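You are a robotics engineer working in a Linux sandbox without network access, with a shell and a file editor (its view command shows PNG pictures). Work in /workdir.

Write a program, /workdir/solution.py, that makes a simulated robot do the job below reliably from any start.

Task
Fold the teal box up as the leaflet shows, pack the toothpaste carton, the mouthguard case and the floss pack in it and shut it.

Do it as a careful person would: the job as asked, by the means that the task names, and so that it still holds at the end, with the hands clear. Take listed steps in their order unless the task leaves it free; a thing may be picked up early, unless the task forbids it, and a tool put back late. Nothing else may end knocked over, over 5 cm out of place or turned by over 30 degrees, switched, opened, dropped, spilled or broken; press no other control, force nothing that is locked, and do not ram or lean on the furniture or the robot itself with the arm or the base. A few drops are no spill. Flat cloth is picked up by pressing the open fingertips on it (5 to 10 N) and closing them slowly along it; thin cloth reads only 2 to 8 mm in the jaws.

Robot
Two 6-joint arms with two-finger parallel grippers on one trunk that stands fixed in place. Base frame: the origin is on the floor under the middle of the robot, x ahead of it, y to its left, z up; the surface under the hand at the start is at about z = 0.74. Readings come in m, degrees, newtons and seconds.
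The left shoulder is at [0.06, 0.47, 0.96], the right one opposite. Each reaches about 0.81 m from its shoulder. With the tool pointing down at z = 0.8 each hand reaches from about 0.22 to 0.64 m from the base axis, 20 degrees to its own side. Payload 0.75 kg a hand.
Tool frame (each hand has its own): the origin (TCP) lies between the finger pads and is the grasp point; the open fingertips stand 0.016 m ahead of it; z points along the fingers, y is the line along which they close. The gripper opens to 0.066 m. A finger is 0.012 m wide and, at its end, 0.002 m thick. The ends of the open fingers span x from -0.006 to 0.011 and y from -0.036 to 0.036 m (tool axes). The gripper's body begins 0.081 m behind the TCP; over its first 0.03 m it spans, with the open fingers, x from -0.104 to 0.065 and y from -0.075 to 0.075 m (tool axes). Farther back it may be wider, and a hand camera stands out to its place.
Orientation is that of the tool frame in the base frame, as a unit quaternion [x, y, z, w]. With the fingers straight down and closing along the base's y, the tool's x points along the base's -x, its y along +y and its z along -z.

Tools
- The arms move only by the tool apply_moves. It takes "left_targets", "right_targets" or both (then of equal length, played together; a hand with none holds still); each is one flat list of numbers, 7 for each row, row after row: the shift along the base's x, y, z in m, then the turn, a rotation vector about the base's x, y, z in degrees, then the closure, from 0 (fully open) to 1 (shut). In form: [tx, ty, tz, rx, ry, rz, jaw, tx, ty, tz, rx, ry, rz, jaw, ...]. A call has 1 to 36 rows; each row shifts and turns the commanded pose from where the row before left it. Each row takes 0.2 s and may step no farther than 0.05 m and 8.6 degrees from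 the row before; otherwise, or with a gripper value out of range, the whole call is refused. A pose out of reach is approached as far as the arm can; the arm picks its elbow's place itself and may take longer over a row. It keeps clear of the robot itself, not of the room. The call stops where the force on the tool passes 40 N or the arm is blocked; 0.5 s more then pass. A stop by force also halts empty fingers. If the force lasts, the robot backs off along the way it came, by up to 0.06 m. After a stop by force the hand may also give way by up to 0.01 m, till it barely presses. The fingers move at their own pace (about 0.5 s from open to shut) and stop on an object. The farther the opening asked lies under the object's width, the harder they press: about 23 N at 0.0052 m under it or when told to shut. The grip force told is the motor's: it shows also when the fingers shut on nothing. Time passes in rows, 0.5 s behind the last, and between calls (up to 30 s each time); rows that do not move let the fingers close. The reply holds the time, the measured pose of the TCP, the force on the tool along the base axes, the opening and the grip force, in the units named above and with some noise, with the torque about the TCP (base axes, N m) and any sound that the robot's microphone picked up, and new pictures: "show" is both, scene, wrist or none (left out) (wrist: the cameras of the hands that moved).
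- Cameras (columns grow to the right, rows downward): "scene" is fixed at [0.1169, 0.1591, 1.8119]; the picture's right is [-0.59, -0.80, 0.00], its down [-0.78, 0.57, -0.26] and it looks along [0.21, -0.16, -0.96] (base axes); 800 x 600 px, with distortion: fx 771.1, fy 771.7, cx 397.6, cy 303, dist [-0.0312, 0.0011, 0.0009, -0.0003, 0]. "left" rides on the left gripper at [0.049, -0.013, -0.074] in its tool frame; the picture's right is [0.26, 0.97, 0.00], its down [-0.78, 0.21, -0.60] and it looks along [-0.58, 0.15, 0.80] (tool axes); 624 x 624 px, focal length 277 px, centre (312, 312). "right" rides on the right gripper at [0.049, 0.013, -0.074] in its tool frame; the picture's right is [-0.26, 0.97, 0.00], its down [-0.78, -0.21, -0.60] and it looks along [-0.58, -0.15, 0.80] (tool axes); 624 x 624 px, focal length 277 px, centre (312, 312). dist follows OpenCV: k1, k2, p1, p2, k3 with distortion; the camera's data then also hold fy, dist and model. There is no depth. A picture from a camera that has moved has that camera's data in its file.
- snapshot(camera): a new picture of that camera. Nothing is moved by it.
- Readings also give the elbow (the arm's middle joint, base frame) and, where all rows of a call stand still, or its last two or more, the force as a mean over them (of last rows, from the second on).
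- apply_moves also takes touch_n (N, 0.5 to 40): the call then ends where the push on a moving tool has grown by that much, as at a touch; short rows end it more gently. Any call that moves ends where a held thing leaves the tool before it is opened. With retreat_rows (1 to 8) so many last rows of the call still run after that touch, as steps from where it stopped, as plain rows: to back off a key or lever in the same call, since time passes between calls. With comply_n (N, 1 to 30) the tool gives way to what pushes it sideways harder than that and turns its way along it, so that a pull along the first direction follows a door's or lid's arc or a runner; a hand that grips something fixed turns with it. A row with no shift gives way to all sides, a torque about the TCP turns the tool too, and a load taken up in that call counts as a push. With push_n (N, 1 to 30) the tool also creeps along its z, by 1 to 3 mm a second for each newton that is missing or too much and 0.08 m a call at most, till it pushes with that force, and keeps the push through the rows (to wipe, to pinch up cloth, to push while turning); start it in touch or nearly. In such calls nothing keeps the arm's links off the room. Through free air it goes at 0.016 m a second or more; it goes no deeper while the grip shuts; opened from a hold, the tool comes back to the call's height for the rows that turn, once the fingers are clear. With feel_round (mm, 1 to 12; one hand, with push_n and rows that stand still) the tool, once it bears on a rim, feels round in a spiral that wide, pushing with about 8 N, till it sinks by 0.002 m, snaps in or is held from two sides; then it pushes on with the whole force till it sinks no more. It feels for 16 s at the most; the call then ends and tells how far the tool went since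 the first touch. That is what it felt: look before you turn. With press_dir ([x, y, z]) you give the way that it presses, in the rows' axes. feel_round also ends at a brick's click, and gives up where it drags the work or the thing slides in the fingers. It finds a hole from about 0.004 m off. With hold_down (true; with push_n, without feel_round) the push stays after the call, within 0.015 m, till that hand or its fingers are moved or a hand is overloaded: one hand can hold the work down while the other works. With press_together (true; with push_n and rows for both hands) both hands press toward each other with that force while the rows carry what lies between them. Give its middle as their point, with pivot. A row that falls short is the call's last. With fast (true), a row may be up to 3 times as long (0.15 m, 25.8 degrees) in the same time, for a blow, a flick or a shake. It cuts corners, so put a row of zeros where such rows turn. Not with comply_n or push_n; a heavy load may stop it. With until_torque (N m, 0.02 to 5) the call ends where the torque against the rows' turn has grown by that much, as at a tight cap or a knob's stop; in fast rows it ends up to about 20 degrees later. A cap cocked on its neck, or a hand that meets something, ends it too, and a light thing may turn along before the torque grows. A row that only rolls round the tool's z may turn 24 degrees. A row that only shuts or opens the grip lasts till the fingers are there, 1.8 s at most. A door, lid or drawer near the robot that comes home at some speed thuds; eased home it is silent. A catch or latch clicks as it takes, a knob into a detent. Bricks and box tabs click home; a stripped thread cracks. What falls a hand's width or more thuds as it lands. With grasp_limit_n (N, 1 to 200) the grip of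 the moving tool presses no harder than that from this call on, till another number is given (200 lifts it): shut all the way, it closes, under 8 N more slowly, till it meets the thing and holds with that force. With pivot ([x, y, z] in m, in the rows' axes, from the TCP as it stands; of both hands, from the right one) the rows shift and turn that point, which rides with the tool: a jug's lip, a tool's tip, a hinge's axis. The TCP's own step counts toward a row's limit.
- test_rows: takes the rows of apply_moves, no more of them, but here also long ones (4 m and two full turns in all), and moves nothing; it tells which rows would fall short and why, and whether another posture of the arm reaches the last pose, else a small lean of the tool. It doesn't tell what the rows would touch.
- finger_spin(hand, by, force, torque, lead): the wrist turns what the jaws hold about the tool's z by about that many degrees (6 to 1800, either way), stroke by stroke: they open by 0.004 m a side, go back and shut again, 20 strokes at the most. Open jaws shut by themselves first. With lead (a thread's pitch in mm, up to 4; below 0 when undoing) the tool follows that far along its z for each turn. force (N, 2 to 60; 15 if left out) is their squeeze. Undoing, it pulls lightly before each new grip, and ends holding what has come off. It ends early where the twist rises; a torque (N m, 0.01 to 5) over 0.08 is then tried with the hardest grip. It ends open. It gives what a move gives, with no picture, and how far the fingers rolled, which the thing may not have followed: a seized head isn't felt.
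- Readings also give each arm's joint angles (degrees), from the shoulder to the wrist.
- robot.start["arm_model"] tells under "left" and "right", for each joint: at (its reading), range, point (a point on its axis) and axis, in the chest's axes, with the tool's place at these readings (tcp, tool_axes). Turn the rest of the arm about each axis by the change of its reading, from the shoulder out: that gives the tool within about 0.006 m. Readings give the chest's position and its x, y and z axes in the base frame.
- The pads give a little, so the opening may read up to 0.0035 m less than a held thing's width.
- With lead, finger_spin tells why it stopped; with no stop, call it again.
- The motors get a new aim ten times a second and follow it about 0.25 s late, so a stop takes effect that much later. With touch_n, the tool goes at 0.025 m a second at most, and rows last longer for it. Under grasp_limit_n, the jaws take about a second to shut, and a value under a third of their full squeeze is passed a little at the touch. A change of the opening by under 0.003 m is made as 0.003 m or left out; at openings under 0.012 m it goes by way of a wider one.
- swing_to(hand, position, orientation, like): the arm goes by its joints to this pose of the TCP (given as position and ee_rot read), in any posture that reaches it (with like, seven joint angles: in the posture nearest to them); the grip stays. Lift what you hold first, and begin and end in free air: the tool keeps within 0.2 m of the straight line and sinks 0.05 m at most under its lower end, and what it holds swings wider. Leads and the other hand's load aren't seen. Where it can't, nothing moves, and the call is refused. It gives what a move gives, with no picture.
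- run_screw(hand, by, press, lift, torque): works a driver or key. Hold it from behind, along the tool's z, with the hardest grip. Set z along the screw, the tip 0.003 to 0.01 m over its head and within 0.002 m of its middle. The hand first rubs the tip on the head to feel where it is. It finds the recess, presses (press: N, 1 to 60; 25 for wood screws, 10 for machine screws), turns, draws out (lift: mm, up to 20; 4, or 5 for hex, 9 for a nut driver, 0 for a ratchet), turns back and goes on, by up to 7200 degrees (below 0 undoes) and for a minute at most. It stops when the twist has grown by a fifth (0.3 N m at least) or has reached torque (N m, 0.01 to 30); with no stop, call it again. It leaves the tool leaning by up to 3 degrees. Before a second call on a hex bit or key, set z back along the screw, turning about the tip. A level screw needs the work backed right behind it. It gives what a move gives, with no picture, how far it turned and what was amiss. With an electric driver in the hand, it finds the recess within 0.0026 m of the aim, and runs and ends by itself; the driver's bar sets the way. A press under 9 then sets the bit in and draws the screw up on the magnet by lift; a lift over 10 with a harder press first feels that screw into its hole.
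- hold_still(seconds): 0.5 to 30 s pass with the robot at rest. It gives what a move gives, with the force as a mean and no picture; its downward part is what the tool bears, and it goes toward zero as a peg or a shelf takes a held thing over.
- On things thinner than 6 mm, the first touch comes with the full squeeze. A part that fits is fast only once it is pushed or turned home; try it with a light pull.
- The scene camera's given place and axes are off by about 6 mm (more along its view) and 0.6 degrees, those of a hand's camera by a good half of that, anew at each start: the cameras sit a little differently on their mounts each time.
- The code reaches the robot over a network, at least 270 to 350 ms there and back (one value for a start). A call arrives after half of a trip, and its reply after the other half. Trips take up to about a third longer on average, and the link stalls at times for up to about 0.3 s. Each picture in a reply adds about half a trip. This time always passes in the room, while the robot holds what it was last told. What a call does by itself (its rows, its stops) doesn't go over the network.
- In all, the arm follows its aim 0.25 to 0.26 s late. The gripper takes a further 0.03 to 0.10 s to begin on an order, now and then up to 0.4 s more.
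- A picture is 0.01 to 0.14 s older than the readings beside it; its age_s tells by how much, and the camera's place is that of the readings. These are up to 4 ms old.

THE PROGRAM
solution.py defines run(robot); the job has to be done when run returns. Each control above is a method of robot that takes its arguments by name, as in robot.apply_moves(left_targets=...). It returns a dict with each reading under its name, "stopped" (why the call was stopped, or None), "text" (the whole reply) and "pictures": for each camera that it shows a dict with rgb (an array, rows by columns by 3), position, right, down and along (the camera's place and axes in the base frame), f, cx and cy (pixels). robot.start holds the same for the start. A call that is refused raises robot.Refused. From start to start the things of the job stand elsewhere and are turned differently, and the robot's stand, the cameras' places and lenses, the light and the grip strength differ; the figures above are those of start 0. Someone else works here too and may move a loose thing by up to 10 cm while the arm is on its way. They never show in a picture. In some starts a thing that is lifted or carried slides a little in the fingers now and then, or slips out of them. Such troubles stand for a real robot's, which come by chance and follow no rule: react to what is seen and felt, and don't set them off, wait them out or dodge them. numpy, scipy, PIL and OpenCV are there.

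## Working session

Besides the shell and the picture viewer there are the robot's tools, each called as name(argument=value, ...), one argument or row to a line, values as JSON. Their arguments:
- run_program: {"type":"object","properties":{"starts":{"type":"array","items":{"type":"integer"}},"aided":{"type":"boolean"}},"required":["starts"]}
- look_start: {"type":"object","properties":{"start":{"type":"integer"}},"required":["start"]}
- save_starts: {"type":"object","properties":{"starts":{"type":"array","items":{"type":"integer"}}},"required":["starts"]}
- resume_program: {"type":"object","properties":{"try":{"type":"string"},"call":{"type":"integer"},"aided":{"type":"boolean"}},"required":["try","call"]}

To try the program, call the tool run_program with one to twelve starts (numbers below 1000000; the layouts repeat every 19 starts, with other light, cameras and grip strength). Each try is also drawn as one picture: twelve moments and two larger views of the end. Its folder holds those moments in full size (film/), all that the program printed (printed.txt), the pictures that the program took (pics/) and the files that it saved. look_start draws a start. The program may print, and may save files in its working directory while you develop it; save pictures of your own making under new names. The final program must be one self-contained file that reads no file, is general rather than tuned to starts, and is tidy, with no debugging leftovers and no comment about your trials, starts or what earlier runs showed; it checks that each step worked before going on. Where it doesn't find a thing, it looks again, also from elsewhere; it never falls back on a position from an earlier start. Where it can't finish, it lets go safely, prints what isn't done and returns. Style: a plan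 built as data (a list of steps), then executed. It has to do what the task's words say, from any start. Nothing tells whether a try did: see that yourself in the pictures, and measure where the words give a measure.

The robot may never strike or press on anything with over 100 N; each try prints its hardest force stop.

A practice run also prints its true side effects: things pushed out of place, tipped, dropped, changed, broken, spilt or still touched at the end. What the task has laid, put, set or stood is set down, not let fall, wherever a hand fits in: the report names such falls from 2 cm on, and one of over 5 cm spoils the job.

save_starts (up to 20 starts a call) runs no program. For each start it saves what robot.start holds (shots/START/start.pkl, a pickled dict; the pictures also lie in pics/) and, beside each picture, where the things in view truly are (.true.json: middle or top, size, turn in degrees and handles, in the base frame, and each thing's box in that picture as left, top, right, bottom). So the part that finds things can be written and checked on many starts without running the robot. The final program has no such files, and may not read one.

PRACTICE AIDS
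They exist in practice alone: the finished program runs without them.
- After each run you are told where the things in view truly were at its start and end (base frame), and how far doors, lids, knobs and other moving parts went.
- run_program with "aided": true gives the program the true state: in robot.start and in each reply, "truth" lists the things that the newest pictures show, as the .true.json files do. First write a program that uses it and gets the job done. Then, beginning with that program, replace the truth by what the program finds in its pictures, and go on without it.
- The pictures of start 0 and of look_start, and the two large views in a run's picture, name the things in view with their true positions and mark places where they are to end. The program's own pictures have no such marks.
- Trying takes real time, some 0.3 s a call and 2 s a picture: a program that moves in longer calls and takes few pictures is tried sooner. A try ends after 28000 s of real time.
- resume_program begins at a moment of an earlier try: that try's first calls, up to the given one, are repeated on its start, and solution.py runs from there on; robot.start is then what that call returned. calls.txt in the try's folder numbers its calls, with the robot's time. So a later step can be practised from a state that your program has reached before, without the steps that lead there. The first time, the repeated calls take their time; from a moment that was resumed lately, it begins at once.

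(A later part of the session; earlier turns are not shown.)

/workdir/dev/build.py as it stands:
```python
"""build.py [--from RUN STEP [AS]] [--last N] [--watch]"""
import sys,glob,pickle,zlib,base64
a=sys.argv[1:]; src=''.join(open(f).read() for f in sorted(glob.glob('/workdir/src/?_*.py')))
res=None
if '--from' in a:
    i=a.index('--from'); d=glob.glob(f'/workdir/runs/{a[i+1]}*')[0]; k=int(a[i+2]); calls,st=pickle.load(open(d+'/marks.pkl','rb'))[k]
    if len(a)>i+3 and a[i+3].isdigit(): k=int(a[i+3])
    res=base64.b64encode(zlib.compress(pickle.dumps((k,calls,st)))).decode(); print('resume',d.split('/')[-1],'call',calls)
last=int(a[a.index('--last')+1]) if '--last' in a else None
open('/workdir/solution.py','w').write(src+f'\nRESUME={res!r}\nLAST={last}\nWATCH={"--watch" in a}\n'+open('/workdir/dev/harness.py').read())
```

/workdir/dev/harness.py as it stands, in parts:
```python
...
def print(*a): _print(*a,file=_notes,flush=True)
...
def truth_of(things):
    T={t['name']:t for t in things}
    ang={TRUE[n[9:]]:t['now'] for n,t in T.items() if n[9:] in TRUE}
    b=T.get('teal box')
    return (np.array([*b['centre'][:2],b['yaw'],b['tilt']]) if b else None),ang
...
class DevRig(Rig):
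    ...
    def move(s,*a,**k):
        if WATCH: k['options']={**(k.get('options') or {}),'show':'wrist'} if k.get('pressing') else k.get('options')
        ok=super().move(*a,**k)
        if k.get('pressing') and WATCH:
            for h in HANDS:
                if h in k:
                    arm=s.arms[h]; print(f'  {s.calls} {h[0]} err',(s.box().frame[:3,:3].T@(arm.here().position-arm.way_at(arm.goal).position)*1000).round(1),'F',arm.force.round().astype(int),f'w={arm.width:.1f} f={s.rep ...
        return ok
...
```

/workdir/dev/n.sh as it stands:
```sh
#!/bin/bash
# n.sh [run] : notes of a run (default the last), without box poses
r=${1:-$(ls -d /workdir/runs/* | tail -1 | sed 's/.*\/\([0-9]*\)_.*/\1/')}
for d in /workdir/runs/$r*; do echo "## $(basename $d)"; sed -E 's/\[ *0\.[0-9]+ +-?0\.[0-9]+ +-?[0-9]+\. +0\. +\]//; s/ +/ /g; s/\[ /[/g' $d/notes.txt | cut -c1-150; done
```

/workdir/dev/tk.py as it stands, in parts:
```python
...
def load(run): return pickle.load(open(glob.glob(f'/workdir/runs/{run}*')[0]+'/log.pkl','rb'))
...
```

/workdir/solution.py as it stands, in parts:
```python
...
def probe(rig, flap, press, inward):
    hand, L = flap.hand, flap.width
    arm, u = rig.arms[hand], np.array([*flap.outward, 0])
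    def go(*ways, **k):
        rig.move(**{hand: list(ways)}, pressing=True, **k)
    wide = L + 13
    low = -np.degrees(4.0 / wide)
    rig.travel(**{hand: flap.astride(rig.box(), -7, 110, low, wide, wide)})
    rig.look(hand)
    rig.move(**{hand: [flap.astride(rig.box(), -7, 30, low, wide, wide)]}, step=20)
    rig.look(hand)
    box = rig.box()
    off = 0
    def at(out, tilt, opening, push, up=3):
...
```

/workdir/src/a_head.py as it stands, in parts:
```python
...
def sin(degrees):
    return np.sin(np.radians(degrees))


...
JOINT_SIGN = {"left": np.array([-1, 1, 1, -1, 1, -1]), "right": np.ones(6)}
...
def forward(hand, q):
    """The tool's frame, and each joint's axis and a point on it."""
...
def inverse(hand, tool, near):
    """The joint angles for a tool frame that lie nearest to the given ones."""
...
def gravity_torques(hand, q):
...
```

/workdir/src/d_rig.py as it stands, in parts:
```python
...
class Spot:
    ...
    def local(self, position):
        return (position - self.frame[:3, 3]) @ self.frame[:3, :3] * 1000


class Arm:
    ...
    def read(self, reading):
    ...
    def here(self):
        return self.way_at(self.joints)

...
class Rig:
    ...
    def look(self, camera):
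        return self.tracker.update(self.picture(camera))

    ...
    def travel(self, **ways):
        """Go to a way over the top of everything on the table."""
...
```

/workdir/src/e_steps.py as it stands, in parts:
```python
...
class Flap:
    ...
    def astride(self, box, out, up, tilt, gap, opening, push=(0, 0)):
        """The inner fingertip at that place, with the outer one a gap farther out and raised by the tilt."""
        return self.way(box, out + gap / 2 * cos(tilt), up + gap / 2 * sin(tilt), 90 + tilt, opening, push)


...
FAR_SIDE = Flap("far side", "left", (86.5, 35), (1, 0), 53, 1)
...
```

run_program(
  starts=[0,1,12],
  aided=true,
)

```text
start 0: the program ran to its end; ended at 120 s after 60 calls; force stops 1, the hardest at 48 N; side effects: none; picture: runs/023_start0/film.png
truly, at the start (base frame, m): teal box middle [0.332, 0.114, 0.741], turned -10.0 degrees; toothpaste carton middle [0.253, -0.136, 0.753], turned -16.0 degrees; teal box inside top [0.332, 0.116, 0.743], turned -10.0 degrees; mouthguard case middle [0.487, -0.256, 0.752], turned 124.0 degrees; floss pack middle [0.434, -0.159, 0.75], turned -126.0 degrees; teal box back wall middle [0.35, 0.216, 0.741], turned to -0.0 degrees (shut 90.0, open 0.0); teal box front wall middle [0.313, 0.013, 0.741], turned to -0.0 degrees (shut 90.0, open 0.0); teal box left side middle [0.22, 0.134, 0.741], turned to -0.0 degrees (shut 90.0, open 0.0); teal box right side middle [0.443, 0.094, 0.741], turned to -0.0 degrees (shut 90.0, open 0.0); teal box wall top middle [0.308, -0.017, 0.741], turned to -0.0 degrees (shut 90.0, open 0.0); teal box left back ear middle [0.239, 0.235, 0.741], turned to 0.0 degrees (shut 90.0, open 0.0); teal box right back ear middle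 [0.461, 0.195, 0.741], turned to 0.0 degrees (shut 90.0, open 0.0); teal box left front ear middle [0.202, 0.034, 0.741], turned to -0.0 degrees (shut 90.0, open 0.0); teal box right front ear middle [0.425, -0.007, 0.741], turned to -0.0 degrees (shut 90.0, open 0.0); teal box inner wall middle [0.303, -0.046, 0.741], turned to -0.0 degrees (shut 90.0, open 0.0); teal box lid middle [0.367, 0.313, 0.741], turned to 0.0 degrees (shut 90.0, open 0.0)
truly, at the end (base frame, m): teal box middle [0.241, 0.117, 0.742], turned -3.0 degrees; toothpaste carton middle [0.253, -0.136, 0.753], turned -16.0 degrees; teal box inside top [0.241, 0.119, 0.743], turned -3.0 degrees; mouthguard case middle [0.487, -0.256, 0.752], turned 124.0 degrees; floss pack middle [0.434, -0.159, 0.75], turned -126.0 degrees; teal box lid flap middle [0.256, 0.411, 0.742], turned to 0.1 degrees (shut 90.0, open 0.0); new sieve middle [0.3, -0.7, 0.766], turned -90.0 degrees; teal box lid middle [0.251, 0.318, 0.741], turned to 0.0 degrees (shut 90.0, open 0.0); teal box right lid wing middle [0.353, 0.316, 0.742], turned to 0.0 degrees (shut 90.0, open 0.0); teal box back wall middle [0.246, 0.22, 0.742], turned to -0.0 degrees (shut 90.0, open 0.0); teal box right back ear middle [0.358, 0.214, 0.748], turned to 0.4 degrees (shut 90.0, open 0.0)
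truly, parts that move: teal box back wall turns from 90 (shut) to 0 (open) degrees: -0 at the start, -0 to 2 on the way, -0 at the end; teal box front wall turns from 90 (shut) to 0 (open) degrees: -0 at the start, -0 to 0.1 on the way, 0 at the end; teal box left side turns from 90 (shut) to 0 (open) degrees: -0 at the start, -0 to -0 on the way, 0 at the end; teal box right side turns from 90 (shut) to 0 (open) degrees: -0 at the start, -0 to 43.6 on the way, 14 at the end; teal box wall top turns from 90 (shut) to 0 (open) degrees: -0 at the start, -0 to -0 on the way, -0 at the end; teal box left back ear turns from 90 (shut) to 0 (open) degrees: 0 at the start, 0 to 0 on the way, 0 at the end; teal box right back ear turns from 90 (shut) to 0 (open) degrees: 0 at the start, 0 to 0.4 on the way, 0.4 at the end; teal box left front ear turns from 90 (shut) to 0 (open) degrees: -0 at the start, -0 to -0 on the way, -0 at the end

start 1: the program ran to its end; ended at 126 s after 63 calls; force stops 0; side effects: none; picture: runs/023_start1/film.png
truly, at the start (base frame, m): teal box middle [0.346, 0.132, 0.741], turned -2.0 degrees; toothpaste carton middle [0.464, -0.172, 0.753], turned -1.0 degrees; teal box inside top [0.346, 0.134, 0.743], turned -2.0 degrees; mouthguard case middle [0.338, -0.139, 0.752], turned -31.0 degrees; floss pack middle [0.526, -0.018, 0.75], turned 177.0 degrees; teal box back wall middle [0.35, 0.235, 0.741], turned to -0.0 degrees (shut 90.0, open 0.0); teal box inner wall middle [0.341, -0.031, 0.741], turned to -0.0 degrees (shut 90.0, open 0.0); teal box wall top middle [0.342, -0.001, 0.741], turned to -0.0 degrees (shut 90.0, open 0.0); teal box right back ear middle [0.463, 0.23, 0.741], turned to 0.0 degrees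 (shut 90.0, open 0.0); teal box right side middle [0.459, 0.128, 0.741], turned to -0.0 degrees (shut 90.0, open 0.0); teal box front wall middle [0.343, 0.029, 0.741], turned to -0.0 degrees (shut 90.0, open 0.0); teal box lid middle [0.353, 0.333, 0.741], turned to 0.0 degrees (shut 90.0, open 0.0); teal box left back ear middle [0.237, 0.238, 0.741], turned to 0.0 degrees (shut 90.0, open 0.0); teal box left side middle [0.233, 0.136, 0.741], turned to -0.0 degrees (shut 90.0, open 0.0); teal box right lid wing middle [0.456, 0.333, 0.741], turned to 0.0 degrees (shut 90.0, open 0.0); teal box left front ear middle [0.23, 0.033, 0.741], turned to -0.0 degrees (shut 90.0, open 0.0)
truly, at the end (base frame, m): teal box middle [0.275, 0.137, 0.742], turned 6.0 degrees; toothpaste carton middle [0.464, -0.172, 0.753], turned -1.0 degrees; teal box inside top [0.275, 0.139, 0.743], turned 6.0 degrees; mouthguard case middle [0.338, -0.139, 0.752], turned -31.0 degrees; floss pack middle [0.526, -0.018, 0.75], turned 177.0 degrees; teal box lid flap middle [0.245, 0.431, 0.742], turned to 0.1 degrees (shut 90.0, open 0.0); new sieve middle [0.25, -0.65, 0.766], turned -90.0 degrees; teal box lid middle [0.255, 0.338, 0.741], turned to 0.0 degrees (shut 90.0, open 0.0); teal box right lid wing middle [0.356, 0.351, 0.741], turned to 0.0 degrees (shut 90.0, open 0.0); teal box left lid wing middle [0.153, 0.331, 0.742], turned to 0.0 degrees (shut 90.0, open 0.0); teal box back wall middle [0.265, 0.24, 0.742], turned to -0.0 degrees (shut 90.0, open 0.0); teal box right back ear middle [0.377, 0.251, 0.742], turned to 0.5 degrees (shut 90.0, open 0.0)
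truly, parts that move: teal box back wall turns from 90 (shut) to 0 (open) degrees: -0 at the start, -0 to -0 on the way, -0 at the end; teal box inner wall turns from 90 (shut) to 0 (open) degrees: -0 at the start, -0 to -0 on the way, 0 at the end; teal box wall top turns from 90 (shut) to 0 (open) degrees: -0 at the start, -0 to -0 on the way, -0 at the end; teal box right back ear turns from 90 (shut) to 0 (open) degrees: 0 at the start, 0 to 0.5 on the way, 0.5 at the end; teal box right side turns from 90 (shut) to 0 (open) degrees: -0 at the start, -0 to 0.9 on the way, 0 at the end; teal box front wall turns from 90 (shut) to 0 (open) degrees: -0 at the start, -0 to 0.1 on the way, 0 at the end; teal box lid turns from 90 (shut) to 0 (open) degrees: 0 at the start, 0 to 0 on the way, 0 at the end; teal box left back ear turns from 90 (shut) to 0 (open) degrees: 0 at the start, 0 to 0.1 on the way, 0.1 at the end

start 12: the program ran to its end; ended at 120 s after 65 calls; force stops 2, the hardest at 48 N; side effects: none; picture: runs/023_start12/film.png
truly, at the start (base frame, m): teal box middle [0.291, 0.146, 0.741], turned -8.0 degrees; toothpaste carton middle [0.318, -0.112, 0.753], turned -42.0 degrees; teal box inside top [0.291, 0.147, 0.743], turned -8.0 degrees; mouthguard case middle [0.308, -0.273, 0.752], turned 175.0 degrees; floss pack middle [0.458, -0.119, 0.75], turned 171.0 degrees; teal box right side middle [0.403, 0.131, 0.741], turned to -0.0 degrees (shut 90.0, open 0.0); teal box front wall middle [0.277, 0.043, 0.741], turned to -0.0 degrees (shut 90.0, open 0.0); teal box right front ear middle [0.39, 0.029, 0.741], turned to -0.0 degrees (shut 90.0, open 0.0); teal box wall top middle [0.273, 0.014, 0.741], turned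 to -0.0 degrees (shut 90.0, open 0.0); teal box back wall middle [0.305, 0.248, 0.741], turned to -0.0 degrees (shut 90.0, open 0.0); teal box inner wall middle [0.27, -0.015, 0.741], turned to -0.0 degrees (shut 90.0, open 0.0); teal box right back ear middle [0.417, 0.232, 0.741], turned to 0.0 degrees (shut 90.0, open 0.0); teal box left side middle [0.179, 0.161, 0.741], turned to -0.0 degrees (shut 90.0, open 0.0); teal box left back ear middle [0.193, 0.262, 0.741], turned to 0.0 degrees (shut 90.0, open 0.0); teal box lid middle [0.318, 0.345, 0.741], turned to 0.0 degrees (shut 90.0, open 0.0); teal box right lid wing middle [0.42, 0.335, 0.741], turned to 0.0 degrees (shut 90.0, open 0.0)
truly, at the end (base frame, m): teal box middle [0.239, 0.145, 0.742], turned -4.0 degrees; toothpaste carton middle [0.318, -0.112, 0.753], turned -42.0 degrees; teal box inside top [0.239, 0.146, 0.743], turned -4.0 degrees; mouthguard case middle [0.308, -0.273, 0.752], turned 175.0 degrees; floss pack middle [0.458, -0.119, 0.75], turned 171.0 degrees; teal box lid flap middle [0.257, 0.439, 0.742], turned to 0.1 degrees (shut 90.0, open 0.0); new sieve middle [0.25, -0.65, 0.766], turned -90.0 degrees; teal box lid middle [0.251, 0.346, 0.742], turned to 0.0 degrees (shut 90.0, open 0.0); teal box right lid wing middle [0.353, 0.342, 0.742], turned to -0.0 degrees (shut 90.0, open 0.0); teal box back wall middle [0.245, 0.248, 0.742], turned to -0.0 degrees (shut 90.0, open 0.0); teal box right back ear middle [0.354, 0.24, 0.756], turned to 0.0 degrees (shut 90.0, open 0.0)
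truly, parts that move: teal box right side turns from 90 (shut) to 0 (open) degrees: -0 at the start, -0 to 64 on the way, 32.5 at the end; teal box front wall turns from 90 (shut) to 0 (open) degrees: -0 at the start, -0 to 0.1 on the way, 0 at the end; teal box right front ear turns from 90 (shut) to 0 (open) degrees: -0 at the start, -0 to -0 on the way, 0 at the end; teal box wall top turns from 90 (shut) to 0 (open) degrees: -0 at the start, -0 to -0 on the way, 0 at the end; teal box back wall turns from 90 (shut) to 0 (open) degrees: -0 at the start, -0 to 0.1 on the way, -0 at the end; teal box inner wall turns from 90 (shut) to 0 (open) degrees: -0 at the start, -0 to -0 on the way, -0 at the end; teal box right back ear turns from 90 (shut) to 0 (open) degrees: 0 at the start, 0 to 0 on the way, 0 at the end; teal box left side turns from 90 (shut) to 0 (open) degrees: -0 at the start, -0 to 0.1 on the way, 0 at the end
```

```bash
cd /workdir && dev/n.sh 023
```

```text
## 023_start0
== 0 get_ready call 0 t=0.0
 3 see scene 1.00 d[5.4 13.7 -0.7]
== 1 probe call 3 t=None
 5 see left 1.00 d[5.9 12.5 -0.7]
 7 see left 0.94 d[7.1 11.2 -0.7]
 8 l err [3.9 -0.6 -0.2] F [13 -9 -2] w=55.4 f=1.1 
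 9 l err [2.4 -0.3 -0.4] F [-12 11 27] w=53.3 f=4.1 
 10 l err [-5.5 2.2 -0.8] F [15 -11 16] w=52.6 f=2.4 fs=13
 11 l err [-6.5 2.5 0.1] F [14 -11 17] w=52.1 f=8.4 fs=21
 12 l err [-7.4 2.3 -0.5] F [-1 -4 24] w=47.1 f=0.1 fs=8
 13 l err [1.1 0.2 -0. ] F [-9 10 8] w=65.6 f=0.1 fs=8
 14 l err [1.3 -1.5 0.1] F [16 -10 -1] w=55.1 f=0.3 fs=8
 15 l err [1.3 -0.8 -0.2] F [-15 12 28] w=52.1 f=2.6 fs=8
 16 l err [-5.5 1.4 -0.8] F [15 -12 16] w=50.8 f=0.1 fs=19
 17 l err [-6.8 1.8 -0.3] F [12 -11 18] w=50.4 f=6.8 fs=27
 18 l err [-6.6 1.6 0.4] F [-2 0 28] w=50.2 f=6.7 fs=38
19 STOP stopped in row 3 (left hand): the force on the tool passed its limit at 48 N (the readings are from after the stop); the commanded pose is now
 19 l err [0. 0. 0.] F [-3 3 1] w=49.4 f=5.2 fs=44
 21 l err [1.4 2.4 0.7] F [-13 11 11] w=53.8 f=1.3 fs=12
 22 l err [6. 1.2 3.8] F [15 -10 1] w=36.0 f=2.7 fs=15
 23 l err [6.6 0.7 7.2] F [15 -11 4] w=23.5 f=8.4 fs=15
 24 l err [2.6 2.2 -0.2] F [14 -12 -4] w=0.0 f=18.2 [0.276 0.118 -8. 6. ] fs=6 back=2
 25 l err [1.6 2.7 -0.1] F [1 5 17] w=0.0 f=18.6 [0.275 0.119 -8. 7. ] fs=6 back=2
 27 l err [4.5 -3.6 9.4] F [-13 11 4] w=35.1 f=0.5 fs=10
 30 see scene 0.75 d[7.2 11.7 -0.5]
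== 2 probe call 30 t=None
 32 see left 0.97 d[7.2 11.7 -0.5] fs=14(17)
 34 see left 0.92 d[7.2 11.1 -0.5] fs=14
 35 l err [2.6 0.4 0.9] F [13 -3 -4] w=47.3 f=1.1 fs=14
 36 l err [1.5 0.4 0.6] F [-14 2 27] w=45.0 f=2.5 fs=14
 37 l err [-8.1 3.4 0.3] F [15 -6 12] w=42.2 f=0.1 fs=14
 38 l err [-10.2 3.7 0.4] F [1 -8 18] w=39.0 f=0.0 fs=14
 39 l err [2.4 3.5 1.4] F [-7 4 8] w=57.4 f=0.1 fs=14
 40 l err [1.5 1.7 0.8] F [14 -3 -4] w=47.0 f=0.1 fs=14
 41 l err [0.7 1.6 0.7] F [-15 6 28] w=44.1 f=0.8 fs=14
 42 l err [-7.9 5.2 -0.3] F [15 -4 11] w=42.1 f=0.0 fs=14
 43 l err [-10.3 8.2 -0.1] F [1 -3 17] w=38.5 f=0.1 fs=14
 44 l err [0.3 2.6 1.4] F [-8 4 7] w=57.6 f=0.0 fs=14
 45 l err [2.2 1.7 1. ] F [9 -3 -6] w=47.2 f=0.0 fs=14
 46 l err [1.4 1.7 0.6] F [-12 3 31] w=45.7 f=3.1 fs=14
 47 l err [-8.2 3.8 0.2] F [14 -6 11] w=42.6 f=0.1 fs=14
 48 l err [-9.3 4.2 0.5] F [-3 -6 20] w=39.5 f=0.1 fs=14
 49 l err [0.5 2.9 1.1] F [-8 4 7] w=58.3 f=0.0 fs=14
 51 l err [-0.2 3. 0.8] F [-9 6 17] w=45.8 f=0.3 fs=14
 52 l err [1.3 1.5 0.9] F [13 -4 0] w=34.3 f=0.0 fs=14
 53 l err [0.6 0.9 0.9] F [12 -6 -1] w=19.9 f=0.1 fs=14
 54 l err [0.2 0.1 1. ] F [12 -3 -2] w=0.0 f=17.7 fs=14
55 REACH row 5 (row 5: the arm can't take that pose from this posture; short by 0.013 m and 4.0 degrees)
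 55 l err [0. 0. 0.] F [8 2 2] w=0.0 f=17.8 fs=14
 57 l err [-2.2 -2.8 2.4] F [-10 3 3] w=35.0 f=0.0 fs=14
 60 see scene 0.90 d[6.3 10.6 -0.5] fw=0(70)
== 3 END call 60 [0.247 0.128 -3.49 ]
## 023_start1
== 0 get_ready call 0 t=0.0
 3 see scene 0.99 d[-1.4 1.5 -0.3]
== 1 probe call 3 t=None
 5 see left 0.99 d[-3.1 0.4 -0.1]
 7 see left 1.00 d[-3. -0.1 -0.1]
 8 l err [4.5 -0.1 0.5] F [19 -11 -1] w=55.4 f=1.6 
 9 l err [4.5 0. -0.1] F [-14 11 27] w=51.7 f=0.5 
 10 l err [-4.2 3.2 -1. ] F [16 -12 15] w=50.2 f=0.1 
 11 l err [-4.7 3.3 -0.1] F [11 -9 19] w=50.2 f=0.1 
 12 l err [2.2 2.1 0.2] F [-11 11 8] w=65.8 f=0.2 
 13 l err [4.6 0.9 0.2] F [19 -12 -1] w=55.2 f=0.8 
 14 l err [4. 1.1 -0.2] F [-13 11 28] w=51.0 f=0.1 
 15 l err [-2.9 3.4 -0.6] F [17 -12 15] w=49.9 f=0.1 
 16 l err [-3.7 3.8 -0. ] F [12 -10 18] w=49.9 f=0.1 
 17 l err [0.7 -0.1 -0.1] F [-10 8 8] w=65.8 f=0.0 
 18 l err [3.1 -0.2 0.5] F [9 -6 0] w=55.2 f=1.3 
 19 l err [2.9 0. -0.1] F [-13 10 28] w=51.3 f=0.2 
 20 l err [-3.6 2.8 -0.6] F [16 -12 15] w=49.9 f=0.1 
 21 l err [-4.8 3.1 0. ] F [12 -12 17] w=49.9 f=0.1 
 22 l err [1.2 1.6 0.1] F [-12 10 8] w=65.8 f=0.0 
 24 l err [-0.8 0.8 -0.4] F [-14 11 18] w=53.2 f=1.6 
 25 l err [3.1 1.6 -0.1] F [16 -10 3] w=35.6 f=0.3 
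 26 l err [4.3 1.5 0. ] F [16 -10 3] w=19.8 f=0.1 
 27 l err [4.5 1.2 -0.1] F [16 -11 3] w=0.0 f=26.0 
 28 l err [2.1 0.6 -0.5] F [2 4 23] w=0.0 f=26.1 
 30 l err [1.3 -0.4 0. ] F [-14 11 5] w=35.2 f=0.0 
 33 see scene 0.62 d[-3.1 -0.4 0. ]
 33 see scene 0.62 d[-0.4 -0.1 0.1]
== 2 probe call 33 t=None
 35 see left 0.86 d[-0.3 0.4 0.1] fs=-0(23)
 37 see left 0.79 d[-0.4 0.1 0.1] fs=-0(22)
 38 l err [3.5 0.4 0.7] F [15 -2 -3] w=47.3 f=0.4 
 39 l err [1.6 0.6 0.1] F [-13 3 26] w=44.0 f=2.9 
 40 l err [-6.4 2.7 -0.1] F [12 -6 16] w=42.2 f=0.1 
 41 l err [-7.3 3.1 0.1] F [-5 -7 22] w=39.6 f=0.1 
 42 l err [1.8 2.3 1. ] F [-9 5 10] w=58.1 f=0.1 
 43 l err [2.7 0.1 0.6] F [15 -4 -4] w=47.5 f=0.9 
 44 l err [0.6 0. 0.1] F [-10 2 23] w=44.0 f=1.8 
 45 l err [-7.2 3.1 -0.1] F [14 -7 12] w=42.2 f=0.0 
 46 l err [-7.4 3.3 0.3] F [-4 -5 16] w=39.6 f=0.0 
 47 l err [1.2 1. 0.8] F [-9 3 6] w=58.3 f=0.2 
 48 l err [1.6 0.2 0.8] F [14 -3 -6] w=47.5 f=0.8 
 49 l err [0.2 0.4 0.2] F [-12 4 26] w=43.6 f=0.2 
 50 l err [-5.3 2.7 -0.1] F [14 -8 13] w=42.2 f=0.1 
 51 l err [-6.6 3.2 0.3] F [-8 -4 22] w=39.6 f=0.1 
 52 l err [0.8 1.6 1.1] F [-8 4 8] w=58.1 f=0.1 
 54 l err [-1. 1.6 0.2] F [-9 3 15] w=45.5 f=0.1 
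 55 l err [0.7 0.9 0.3] F [14 -3 -1] w=34.8 f=0.6 
 56 l err [1.4 0.5 0.7] F [14 -4 0] w=19.4 f=0.0 
 57 l err [0.8 0.2 0.6] F [14 -3 1] w=0.0 f=24.0 
 58 l err [-1.3 1.8 -0.6] F [6 0 30] w=0.0 f=24.5 
 60 l err [-0.7 -0.3 0.3] F [-12 4 6] w=35.2 f=0.1 
 63 see scene 0.99 d[-3.1 0.3 -0.8] fw=0(46)
== 3 END call 63 [0.272 0.137 5.202]
## 023_start12
== 0 get_ready call 0 t=0.0
 3 see scene 0.99 d[-2.1 7.2 0.1]
== 1 probe call 3 t=None
 5 see left 0.99 d[0.5 4. -0.1]
 7 see left 1.00 d[2.8 1.7 -0.2]
 8 l err [3.5 0.1 0.1] F [12 -7 -4] w=55.4 f=1.0 
 9 l err [3.1 0.5 0.3] F [-8 7 29] w=52.8 f=3.9 
 10 l err [-3.5 3.2 -0.5] F [12 -9 15] w=52.0 f=2.1 fs=13
 11 l err [-4.5 3. 0.2] F [8 -7 19] w=51.5 f=7.4 fs=21
 12 l err [-4.3 1.4 -0.4] F [-2 2 23] w=47.6 f=0.0 fs=7
 13 l err [1.4 0.4 0.3] F [-8 7 7] w=65.5 f=0.1 fs=7
 14 l err [2.5 0.7 0. ] F [7 -5 -2] w=55.1 f=1.4 fs=7
 15 l err [2.4 0.6 0.1] F [-11 10 29] w=52.0 f=0.1 fs=7
 16 l err [-3.7 2.9 -0.6] F [12 -10 13] w=50.4 f=0.1 fs=7
 17 l err [-5.3 2.7 -0.4] F [4 -5 17] w=48.6 f=0.1 fs=7
 18 l err [1. 1.6 0.1] F [-8 9 7] w=65.8 f=0.1 fs=7
 19 l err [2. 0.7 0.2] F [12 -9 -3] w=55.4 f=1.0 fs=7
 20 l err [2.1 0.6 0.1] F [-13 11 28] w=50.7 f=0.1 fs=7
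 21 l err [-3.3 3. -0.5] F [13 -9 14] w=50.7 f=0.1 fs=16
 22 l err [-4.7 3. -0.1] F [6 -6 19] w=50.4 f=8.3 fs=24
 23 l err [-3.3 1.6 0.2] F [-2 3 26] w=50.4 f=7.9 fs=34
24 STOP stopped in row 3 (left hand): the force on the tool passed its limit at 48 N (the readings are from after the stop); the commanded pose is now
 24 l err [0. 0. 0.] F [-2 -1 2] w=49.9 f=6.4 fs=36
 26 l err [0.9 1. 0.1] F [-11 11 10] w=53.8 f=0.7 fs=14
 27 l err [5.7 -0.5 4.2] F [12 -9 0] w=35.9 f=3.8 fs=20
 28 l err [10.1 -1.9 11.5] F [13 -8 6] w=24.7 f=13.8 fs=29
 29 l err [12.7 -3.5 15.8] F [14 -8 10] w=20.3 f=28.2 fs=34
30 STOP stopped in row 7 (left hand): the force on the tool passed its limit at 47 N (the readings are from after the stop); the commanded pose is now
 30 l err [0. 0. 0.] F [-4 1 0] w=26.0 f=12.8 fs=63
 32 l err [5.9 -4.1 10.7] F [-10 9 3] w=35.1 f=0.0 fs=32
 35 see scene 0.71 d[3. 1.6 -0.1]
== 2 probe call 35 t=None
 37 see left 0.99 d[3. 1.5 -0.1] fs=32
 39 see left 1.00 d[3.2 1.5 -0.1] fs=32
 40 l err [2.7 -0.1 1.1] F [13 -3 -1] w=46.8 f=0.1 fs=32
 41 l err [1.2 -0.1 1.1] F [-16 6 31] w=43.4 f=0.0 fs=32
 42 l err [-5.1 1.1 0.3] F [13 -6 13] w=42.4 f=0.1 fs=32
 43 l err [-6.4 1.7 0.1] F [-3 -4 20] w=39.3 f=0.0 fs=32
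 44 l err [3.9 1. 1.7] F [-6 6 11] w=57.7 f=0.1 fs=32
 45 l err [3.2 0.3 1.3] F [12 -3 -3] w=47.3 f=2.1 fs=32
 46 l err [1.4 0.3 1.1] F [-9 4 30] w=45.8 f=4.7 fs=32
 47 l err [-5.4 1.7 0.4] F [14 -6 12] w=42.6 f=0.1 fs=32
 48 l err [-7.5 1.6 0.4] F [-8 -3 25] w=39.8 f=0.3 fs=32
 49 l err [3.3 0.7 1.6] F [-6 4 9] w=58.0 f=0.0 fs=32
 50 l err [2.9 -0.1 1.1] F [13 -3 -2] w=47.1 f=0.1 fs=32
 51 l err [0.5 -0.1 0.9] F [-19 7 32] w=43.7 f=0.6 fs=32
 52 l err [-4. 0.7 0.6] F [13 -7 14] w=41.6 f=0.2 fs=32
 53 l err [-4.8 0.7 0.8] F [-7 -2 22] w=39.5 f=0.1 fs=32
 54 l err [3.3 0.5 1.6] F [-7 5 11] w=58.0 f=0.1 fs=32
 56 l err [-0.5 0.6 0.9] F [-12 6 23] w=46.0 f=1.8 fs=32
 57 l err [2.8 -0.7 0.9] F [12 -2 0] w=34.6 f=0.0 fs=32
 58 l err [3.6 -1.2 0.9] F [13 -3 1] w=19.0 f=0.1 fs=32
 59 l err [3.5 -1.2 1. ] F [12 -3 1] w=0.0 f=21.4 fs=32
 60 l err [-0.8 -0.5 0.5] F [-1 2 36] w=0.0 f=21.2 fs=32
 62 l err [1. -1. 1.1] F [-11 3 9] w=34.6 f=0.1 fs=32
 65 see scene 0.97 d[2.4 1.5 -0.1] fw=-0(30)
== 3 END call 65 [0.241 0.146 -4.06 ]
```

```bash
cd /workdir && cat > dev/stiff.py <<'E'
import sys,glob,pickle
from scipy.optimize import least_squares
for f in sorted(glob.glob('/workdir/src/[a-d]_*.py')): exec(open(f).read())
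np.set_printoptions(precision=2, suppress=True, linewidth=200)
D=[]
for d in sorted(glob.glob('/workdir/runs/02[123]*')):
    L=pickle.load(open(d+'/log.pkl','rb')); h='left'
    prev=None
    for n,r,b in L[1:]:
        if r['args'][0]!='apply_moves': continue
        if r['stopped'] or 'out of reach' in r['text']: prev=None; continue
        q=np.array(r[h+'_joint angles'])[[0,1,3,4,5,6]]*JOINT_SIGN[h]
        tool,ax,pts=forward(h,q); Jv=np.cross(ax,tool[:3,3]-pts)
        q=q+np.degrees(Jv@np.linalg.solve(Jv.T@Jv+0.01*np.eye(3),r['left_position']-tool[:3,3]))
        cmd=b['arms'][h]['command']; qc=inverse(h,cmd,q)
        cur=(q-qc,Jv,ax,np.array(r.get('left_mean force',r['left_contact_force'])),np.array(r['left_moment']),gravity_torques(h,q),d[-10:],n,tool[2,3],b['arms'][h]['push'] if 'push' in b['arms'][h] else None,b['arms'][h]['slack'])
        if prev is not None and min(prev[8],cur[8])<0.79 and max(prev[8],cur[8])<0.82: D.append((prev,cur))
        prev=cur
print(len(D))
def model(x,c):
    J=np.hstack([c[1],c[2]]); return np.linalg.solve(J.T@J+np.diag([0,0,0,1,1,1])*x[6]**2,J.T@(x[:6]*c[0]))
def f(x): return np.ravel([ (model(x,b)-model(x,a))[:3]-(b[3]-a[3]) for a,b in D])
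s=least_squares(f,[3,3,3,.5,.5,.2,3],loss='soft_l1'); print(s.x,f(s.x).std(),np.std([b[3]-a[3] for a,b in D]))
for a,b in D:
    if b[6].endswith('23_start0') and b[7]<20: print(b[7],'q-qc',b[0],'slack',b[10],'F',b[3].round(),'M',b[4])
E
python3 dev/stiff.py
```

```text
192
[2.6  2.83 5.32 2.23 4.71 1.05 0.85] 5.456888008769339 14.40133631337447
8 q-qc [ 0.32  2.37 -1.32  0.07  0.44  0.06] slack [-0.15 -1.05  0.37 -0.12 -0.2  -0.1 ] F [13. -9. -2.] M [-0.06 -0.04 -0.02]
9 q-qc [-0.04 -2.43 -0.74 -0.23  0.53 -0.05] slack [ 0.15  1.05 -0.37 -0.01  0.2   0.1 ] F [-12.  10.  27.] M [ 0.05 -0.01  0.03]
10 q-qc [ 0.37 -0.46 -2.13 -0.45  0.52  0.09] slack [-0.15 -1.05  0.37  0.12 -0.2  -0.1 ] F [ 15. -11.  16.] M [0.17 0.61 0.1 ]
11 q-qc [ 0.13 -0.87 -1.87 -0.58  0.25  0.67] slack [-0.15 -1.05  0.37  0.12 -0.2  -0.1 ] F [ 14. -11.  17.] M [0.18 0.66 0.14]
12 q-qc [-0.26 -1.14 -1.26 -1.06  1.11  1.  ] slack [-0.15 -1.05  0.37  0.12 -0.2  -0.1 ] F [-1. -4. 24.] M [0.52 0.61 0.28]
13 q-qc [-0.19  0.09  0.4   0.66 -0.58 -0.44] slack [ 0.15  1.05 -0.37 -0.12  0.2   0.1 ] F [-9. 10.  8.] M [-0.05 -0.09 -0.13]
14 q-qc [ 0.11  2.12 -0.89  0.01  0.44 -0.1 ] slack [-0.15 -1.05  0.37 -0.12 -0.2  -0.1 ] F [ 16. -10.  -1.] M [ 0.25  0.08 -0.05]
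15 q-qc [-0.19 -2.57 -0.43 -0.11  0.4  -0.22] slack [ 0.15  1.05 -0.37 -0.01  0.2   0.1 ] F [-15.  12.  27.] M [-0.02 -0.49 -0.02]
16 q-qc [ 0.16 -0.52 -1.88  0.02  0.14 -0.32] slack [-0.15 -1.05  0.37  0.12 -0.2  -0.1 ] F [ 15. -12.  16.] M [0.34 0.6  0.13]
17 q-qc [ 0.11 -0.91 -1.59 -0.71 -0.2   0.75] slack [-0.15 -1.05  0.37  0.12 -0.2  -0.1 ] F [ 12. -11.  18.] M [0.35 0.68 0.14]
18 q-qc [-0.37 -1.22 -0.99  0.22  0.91  0.35] slack [-0.15 -1.05  0.37  0.12 -0.2  -0.1 ] F [-2. -0. 28.] M [0.73 0.96 0.31]
```

```bash
cd /workdir && sed -i 's/^STIFFNESS = .*/STIFFNESS = np.array([2.8, 2.85, 5.3, 2.2, 4.0, 1.0])/' src/d_rig.py && cat > src/g_probe.py <<'E'

def probe(rig, flap, press):
    hand, L = flap.hand, flap.width
    arm, u = rig.arms[hand], np.array([*flap.outward, 0])
    wide = L + 13
    rig.travel(**{hand: flap.astride(rig.box(), -7, 110, -4, wide, wide)})
    rig.look(hand)
    rig.move(**{hand: [flap.astride(rig.box(), -7, 30, -4, wide, wide)]}, step=20)
    rig.look(hand)
    box = rig.box()
    def at(out, tilt, opening, push):
        return flap.astride(box, out, max(3, -wide * sin(tilt)), tilt, opening, opening, push)
    rig.move(**{hand: [at(-7, -8, wide, (0, 0))]}, pressing=True, step=8)
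    for t, p in [(-8, 5), (-8, press), (-6, press), (-5, press), (-4, press), (-3, press), (-2, press), (-1, press), (0, press), (2, press), (2, 5), (2, press), (-1, press), (-3, press), (-5, press), (-8, press), (10, press), (25, press), (45, press)]:
        rig.move(**{hand: [at(-7, t, wide, (0, -p))] * 2}, pressing=True)
        h = arm.here(); y = flap.closing * h.rotation[:, 1]
        o, i = (box.local(h.position + s * y * arm.width / 2000) for s in (1, -1))
        print(t, p, f"tilt {np.degrees(np.arcsin(y[2])):.1f} zo {o[2]:.1f} zi {i[2]:.1f} xi {i[0]:.1f} w {arm.width:.1f}", arm.force.round(), truth_of(rig.reply['truth'])[0][:2] * 1000 if rig.reply.get('truth') and truth_of(rig.reply['truth'])[0] is not None else '')
PLAN = PLAN[:1] + [(probe, FAR_SIDE, 18)]
E
sed -i "s/if k.get('pressing') and WATCH:/if k.get('pressing') and WATCH and getattr(s,'loud',True):/" dev/harness.py
sed -i 's/    wide = L + 13/    wide = L + 13; rig.loud = False/' src/g_probe.py; python3 dev/build.py --watch
```

```text
(no output)
```

run_program(
  starts=[1,12],
  aided=true,
)

```text
start 1: the program ran to its end; ended at 44 s after 27 calls; force stops 0; side effects: wj kit is still touched; picture: runs/024_start1/film.png
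truly, at the start (base frame, m): teal box middle [0.346, 0.132, 0.741], turned -2.0 degrees; toothpaste carton middle [0.464, -0.172, 0.753], turned -1.0 degrees; teal box inside top [0.346, 0.134, 0.743], turned -2.0 degrees; mouthguard case middle [0.338, -0.139, 0.752], turned -31.0 degrees; floss pack middle [0.526, -0.018, 0.75], turned 177.0 degrees; teal box back wall middle [0.35, 0.235, 0.741], turned to -0.0 degrees (shut 90.0, open 0.0); teal box inner wall middle [0.341, -0.031, 0.741], turned to -0.0 degrees (shut 90.0, open 0.0); teal box wall top middle [0.342, -0.001, 0.741], turned to -0.0 degrees (shut 90.0, open 0.0); teal box right back ear middle [0.463, 0.23, 0.741], turned to 0.0 degrees (shut 90.0, open 0.0); teal box right side middle [0.459, 0.128, 0.741], turned to -0.0 degrees (shut 90.0, open 0.0); teal box front wall middle [0.343, 0.029, 0.741], turned to -0.0 degrees (shut 90.0, open 0.0); teal box lid middle [0.353, 0.333, 0.741], turned to 0.0 degrees (shut 90.0, open 0.0); teal box left back ear middle [0.237, 0.238, 0.741], turned to 0.0 degrees (shut 90.0, open 0.0); teal box left side middle [0.233, 0.136, 0.741], turned to -0.0 degrees (shut 90.0, open 0.0); teal box right lid wing middle [0.456, 0.333, 0.741], turned to 0.0 degrees (shut 90.0, open 0.0); teal box left front ear middle [0.23, 0.033, 0.741], turned to -0.0 degrees (shut 90.0, open 0.0)
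truly, at the end (base frame, m): teal box middle [0.347, 0.132, 0.741], turned -2.0 degrees; toothpaste carton middle [0.464, -0.172, 0.753], turned -1.0 degrees; teal box inside top [0.347, 0.134, 0.743], turned -2.0 degrees; mouthguard case middle [0.338, -0.139, 0.752], turned -31.0 degrees; floss pack middle [0.526, -0.018, 0.75], turned 177.0 degrees; teal box right side middle [0.46, 0.128, 0.741], turned to 0.0 degrees (shut 90.0, open 0.0); teal box right back ear middle [0.463, 0.231, 0.742], turned to 0.0 degrees (shut 90.0, open 0.0); teal box back wall middle [0.35, 0.236, 0.742], turned to 0.0 degrees (shut 90.0, open 0.0); teal box right front ear middle [0.456, 0.026, 0.742], turned to 0.0 degrees (shut 90.0, open 0.0); teal box front wall middle [0.343, 0.029, 0.742], turned to 0.0 degrees (shut 90.0, open 0.0); teal box right lid wing middle [0.456, 0.333, 0.742], turned to 0.0 degrees (shut 90.0, open 0.0); teal box wall top middle [0.342, -0.001, 0.742], turned to -0.0 degrees (shut 90.0, open 0.0); teal box lid middle [0.354, 0.333, 0.742], turned to -0.0 degrees (shut 90.0, open 0.0); teal box left side middle [0.233, 0.136, 0.742], turned to 0.0 degrees (shut 90.0, open 0.0); teal box inner wall middle [0.341, -0.03, 0.742], turned to -0.0 degrees (shut 90.0, open 0.0); teal box left back ear middle [0.237, 0.239, 0.742], turned to 0.0 degrees (shut 90.0, open 0.0)
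truly, parts that move: teal box back wall turns from 90 (shut) to 0 (open) degrees: -0 at the start, -0 to -0 on the way, 0 at the end; teal box inner wall turns from 90 (shut) to 0 (open) degrees: -0 at the start, -0 to -0 on the way, -0 at the end; teal box wall top turns from 90 (shut) to 0 (open) degrees: -0 at the start, -0 to -0 on the way, -0 at the end; teal box right back ear turns from 90 (shut) to 0 (open) degrees: 0 at the start, 0 to 0 on the way, 0 at the end; teal box right side turns from 90 (shut) to 0 (open) degrees: -0 at the start, -0 to -0 on the way, 0 at the end; teal box front wall turns from 90 (shut) to 0 (open) degrees: -0 at the start, -0 to -0 on the way, 0 at the end; teal box lid turns from 90 (shut) to 0 (open) degrees: 0 at the start, 0 to 0 on the way, -0 at the end; teal box left back ear turns from 90 (shut) to 0 (open) degrees: 0 at the start, 0 to 0 on the way, 0 at the end

start 12: the program ran to its end; ended at 41 s after 27 calls; force stops 0; side effects: wj kit is still touched; picture: runs/024_start12/film.png
truly, at the start (base frame, m): teal box middle [0.291, 0.146, 0.741], turned -8.0 degrees; toothpaste carton middle [0.318, -0.112, 0.753], turned -42.0 degrees; teal box inside top [0.291, 0.147, 0.743], turned -8.0 degrees; mouthguard case middle [0.308, -0.273, 0.752], turned 175.0 degrees; floss pack middle [0.458, -0.119, 0.75], turned 171.0 degrees; teal box right side middle [0.403, 0.131, 0.741], turned to -0.0 degrees (shut 90.0, open 0.0); teal box front wall middle [0.277, 0.043, 0.741], turned to -0.0 degrees (shut 90.0, open 0.0); teal box right front ear middle [0.39, 0.029, 0.741], turned to -0.0 degrees (shut 90.0, open 0.0); teal box wall top middle [0.273, 0.014, 0.741], turned to -0.0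 degrees (shut 90.0, open 0.0); teal box back wall middle [0.305, 0.248, 0.741], turned to -0.0 degrees (shut 90.0, open 0.0); teal box inner wall middle [0.27, -0.015, 0.741], turned to -0.0 degrees (shut 90.0, open 0.0); teal box right back ear middle [0.417, 0.232, 0.741], turned to 0.0 degrees (shut 90.0, open 0.0); teal box left side middle [0.179, 0.161, 0.741], turned to -0.0 degrees (shut 90.0, open 0.0); teal box left back ear middle [0.193, 0.262, 0.741], turned to 0.0 degrees (shut 90.0, open 0.0); teal box lid middle [0.318, 0.345, 0.741], turned to 0.0 degrees (shut 90.0, open 0.0); teal box right lid wing middle [0.42, 0.335, 0.741], turned to 0.0 degrees (shut 90.0, open 0.0)
truly, at the end (base frame, m): teal box middle [0.291, 0.146, 0.741], turned -8.0 degrees; toothpaste carton middle [0.318, -0.112, 0.753], turned -42.0 degrees; teal box inside top [0.292, 0.148, 0.743], turned -8.0 degrees; mouthguard case middle [0.308, -0.273, 0.752], turned 175.0 degrees; floss pack middle [0.458, -0.119, 0.75], turned 171.0 degrees; teal box right side middle [0.404, 0.131, 0.741], turned to 0.0 degrees (shut 90.0, open 0.0); teal box right back ear middle [0.417, 0.232, 0.741], turned to 0.0 degrees (shut 90.0, open 0.0); teal box back wall middle [0.305, 0.248, 0.741], turned to 0.0 degrees (shut 90.0, open 0.0); teal box right front ear middle [0.39, 0.029, 0.742], turned to -0.0 degrees (shut 90.0, open 0.0); teal box front wall middle [0.278, 0.043, 0.742], turned to -0.0 degrees (shut 90.0, open 0.0); teal box right lid wing middle [0.42, 0.335, 0.742], turned to 0.0 degrees (shut 90.0, open 0.0); teal box wall top middle [0.274, 0.014, 0.742], turned to -0.0 degrees (shut 90.0, open 0.0); teal box lid middle [0.318, 0.345, 0.742], turned to -0.0 degrees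 (shut 90.0, open 0.0); teal box left side middle [0.179, 0.161, 0.742], turned to -0.0 degrees (shut 90.0, open 0.0); teal box left back ear middle [0.193, 0.263, 0.742], turned to 0.0 degrees (shut 90.0, open 0.0); teal box inner wall middle [0.27, -0.015, 0.742], turned to -0.0 degrees (shut 90.0, open 0.0)
truly, parts that move: teal box right side turns from 90 (shut) to 0 (open) degrees: -0 at the start, -0 to -0 on the way, 0 at the end; teal box front wall turns from 90 (shut) to 0 (open) degrees: -0 at the start, -0 to -0 on the way, -0 at the end; teal box right front ear turns from 90 (shut) to 0 (open) degrees: -0 at the start, -0 to -0 on the way, -0 at the end; teal box wall top turns from 90 (shut) to 0 (open) degrees: -0 at the start, -0 to -0 on the way, -0 at the end; teal box back wall turns from 90 (shut) to 0 (open) degrees: -0 at the start, -0 to -0 on the way, 0 at the end; teal box inner wall turns from 90 (shut) to 0 (open) degrees: -0 at the start, -0 to -0 on the way, -0 at the end; teal box right back ear turns from 90 (shut) to 0 (open) degrees: 0 at the start, 0 to 0 on the way, 0 at the end; teal box left side turns from 90 (shut) to 0 (open) degrees: -0 at the start, -0 to -0 on the way, -0 at the end
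```

```bash
cd /workdir && dev/n.sh 024
```

```text
## 024_start1
== 0 get_ready call 0 t=0.0
 3 see scene 0.99 d[-1.4 1.4 -0.3]
== 1 probe call 3 t=None
 5 see left 0.99 d[-3.2 0.7 -0.1]
 7 see left 1.00 d[-3. 0.1 -0.1]
-8 5 tilt -8.2 zo -0.3 zi 9.0 xi 79.9 w 65.6 [-16. 11. 11.] [346. 132.]
-8 18 tilt -8.2 zo -0.7 zi 8.5 xi 80.7 w 64.9 [2. -2. 28.] [346. 132.]
-6 18 tilt -5.8 zo -0.6 zi 6.0 xi 79.5 w 65.6 [11. -8. 17.] [346. 132.]
-5 18 tilt -5.0 zo -0.7 zi 5.1 xi 79.4 w 65.6 [12. -8. 17.] [346. 132.]
-4 18 tilt -4.2 zo -0.7 zi 4.1 xi 79.5 w 65.6 [11. -9. 16.] [346. 132.]
-3 18 tilt -3.0 zo -0.7 zi 2.7 xi 79.4 w 65.6 [12. -8. 17.] [346. 132.]
-2 18 tilt -2.3 zo -0.5 zi 2.2 xi 79.2 w 65.8 [14. -10. 17.] [346. 132.]
-1 18 tilt -1.3 zo 0.7 zi 2.2 xi 79.3 w 65.8 [14. -9. 17.] [346. 132.]
0 18 tilt -0.3 zo 1.9 zi 2.2 xi 79.2 w 65.8 [14. -10. 17.] [346. 132.]
2 18 tilt 1.8 zo 4.2 zi 2.1 xi 79.1 w 65.8 [14. -10. 18.] [346. 132.]
2 5 tilt 1.9 zo 4.6 zi 2.4 xi 78.6 w 66.0 [4. -4. 0.] [346. 132.]
2 18 tilt 1.9 zo 4.5 zi 2.2 xi 78.9 w 65.6 [6. -4. 17.] [346. 132.]
-1 18 tilt -1.3 zo 0.5 zi 2.0 xi 78.8 w 66.0 [-11. 8. 28.] [346. 132.]
-3 18 tilt -3.2 zo -0.7 zi 2.9 xi 80.0 w 65.1 [-18. 12. 26.] [346. 132.]
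-5 18 tilt -5.1 zo -0.8 zi 5.0 xi 80.3 w 64.9 [-19. 12. 28.] [346. 132.]
-8 18 tilt -7.9 zo -0.6 zi 8.3 xi 80.5 w 65.1 [-16. 10. 26.] [346. 132.]
10 18 tilt 9.5 zo 13.3 zi 2.5 xi 78.7 w 65.6 [8. -6. 17.] [346. 132.]
25 18 tilt 24.6 zo 29.9 zi 2.8 xi 78.5 w 65.1 [4. -8. 19.] [346. 132.]
45 18 tilt 44.9 zo 48.4 zi 3.3 xi 78.5 w 63.8 [-6. 2. 34.] [346. 132.]
== 2 END call 27 [0.343 0.132 -2.113]
## 024_start12
== 0 get_ready call 0 t=0.0
 3 see scene 0.99 d[-2.2 7.2 0.1]
== 1 probe call 3 t=None
 5 see left 1.00 d[0.5 3.9 -0.1]
 7 see left 1.00 d[2.7 1.6 -0.2]
-8 5 tilt -8.3 zo 0.3 zi 9.7 xi 80.3 w 65.5 [-4. 3. 11.] [291. 146.]
-8 18 tilt -8.1 zo 0.3 zi 9.5 xi 81.1 w 65.0 [-4. 2. 28.] [291. 146.]
-6 18 tilt -6.2 zo -0.0 zi 7.0 xi 80.1 w 65.5 [8. -7. 16.] [291. 146.]
-5 18 tilt -5.0 zo -0.1 zi 5.6 xi 79.8 w 65.5 [8. -6. 16.] [291. 146.]
-4 18 tilt -3.9 zo -0.3 zi 4.2 xi 79.7 w 65.5 [8. -6. 16.] [291. 146.]
-3 18 tilt -3.2 zo -0.3 zi 3.3 xi 79.6 w 65.5 [8. -6. 16.] [291. 146.]
-2 18 tilt -2.1 zo 0.1 zi 2.5 xi 79.4 w 65.8 [13. -8. 15.] [291. 146.]
-1 18 tilt -1.5 zo 0.7 zi 2.5 xi 79.4 w 65.8 [10. -9. 16.] [291. 146.]
0 18 tilt -0.5 zo 2.1 zi 2.6 xi 79.5 w 65.5 [12. -10. 14.] [291. 146.]
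2 18 tilt 1.8 zo 4.6 zi 2.6 xi 79.2 w 65.5 [10. -8. 17.] [291. 146.]
2 5 tilt 2.0 zo 4.7 zi 2.4 xi 79.1 w 65.8 [5. -3. -2.] [291. 146.]
2 18 tilt 2.0 zo 4.8 zi 2.5 xi 79.2 w 65.5 [10. -7. 16.] [291. 146.]
-1 18 tilt -1.3 zo 1.3 zi 2.9 xi 79.3 w 66.0 [-10. 8. 29.] [291. 146.]
-3 18 tilt -3.2 zo -0.2 zi 3.4 xi 80.2 w 65.0 [-12. 10. 26.] [291. 146.]
-5 18 tilt -4.8 zo -0.2 zi 5.2 xi 80.3 w 65.3 [-12. 10. 27.] [291. 146.]
-8 18 tilt -7.9 zo 0.2 zi 9.2 xi 81.0 w 65.0 [-12. 10. 26.] [291. 146.]
10 18 tilt 9.7 zo 13.8 zi 2.7 xi 79.0 w 65.5 [8. -7. 18.] [291. 146.]
25 18 tilt 24.6 zo 30.2 zi 3.2 xi 78.8 w 64.7 [5. -5. 16.] [291. 146.]
45 18 tilt 44.8 zo 48.0 zi 3.4 xi 79.2 w 63.2 [-5. 1. 33.] [291. 146.]
== 2 END call 27 [0.294 0.148 -8.155]
```

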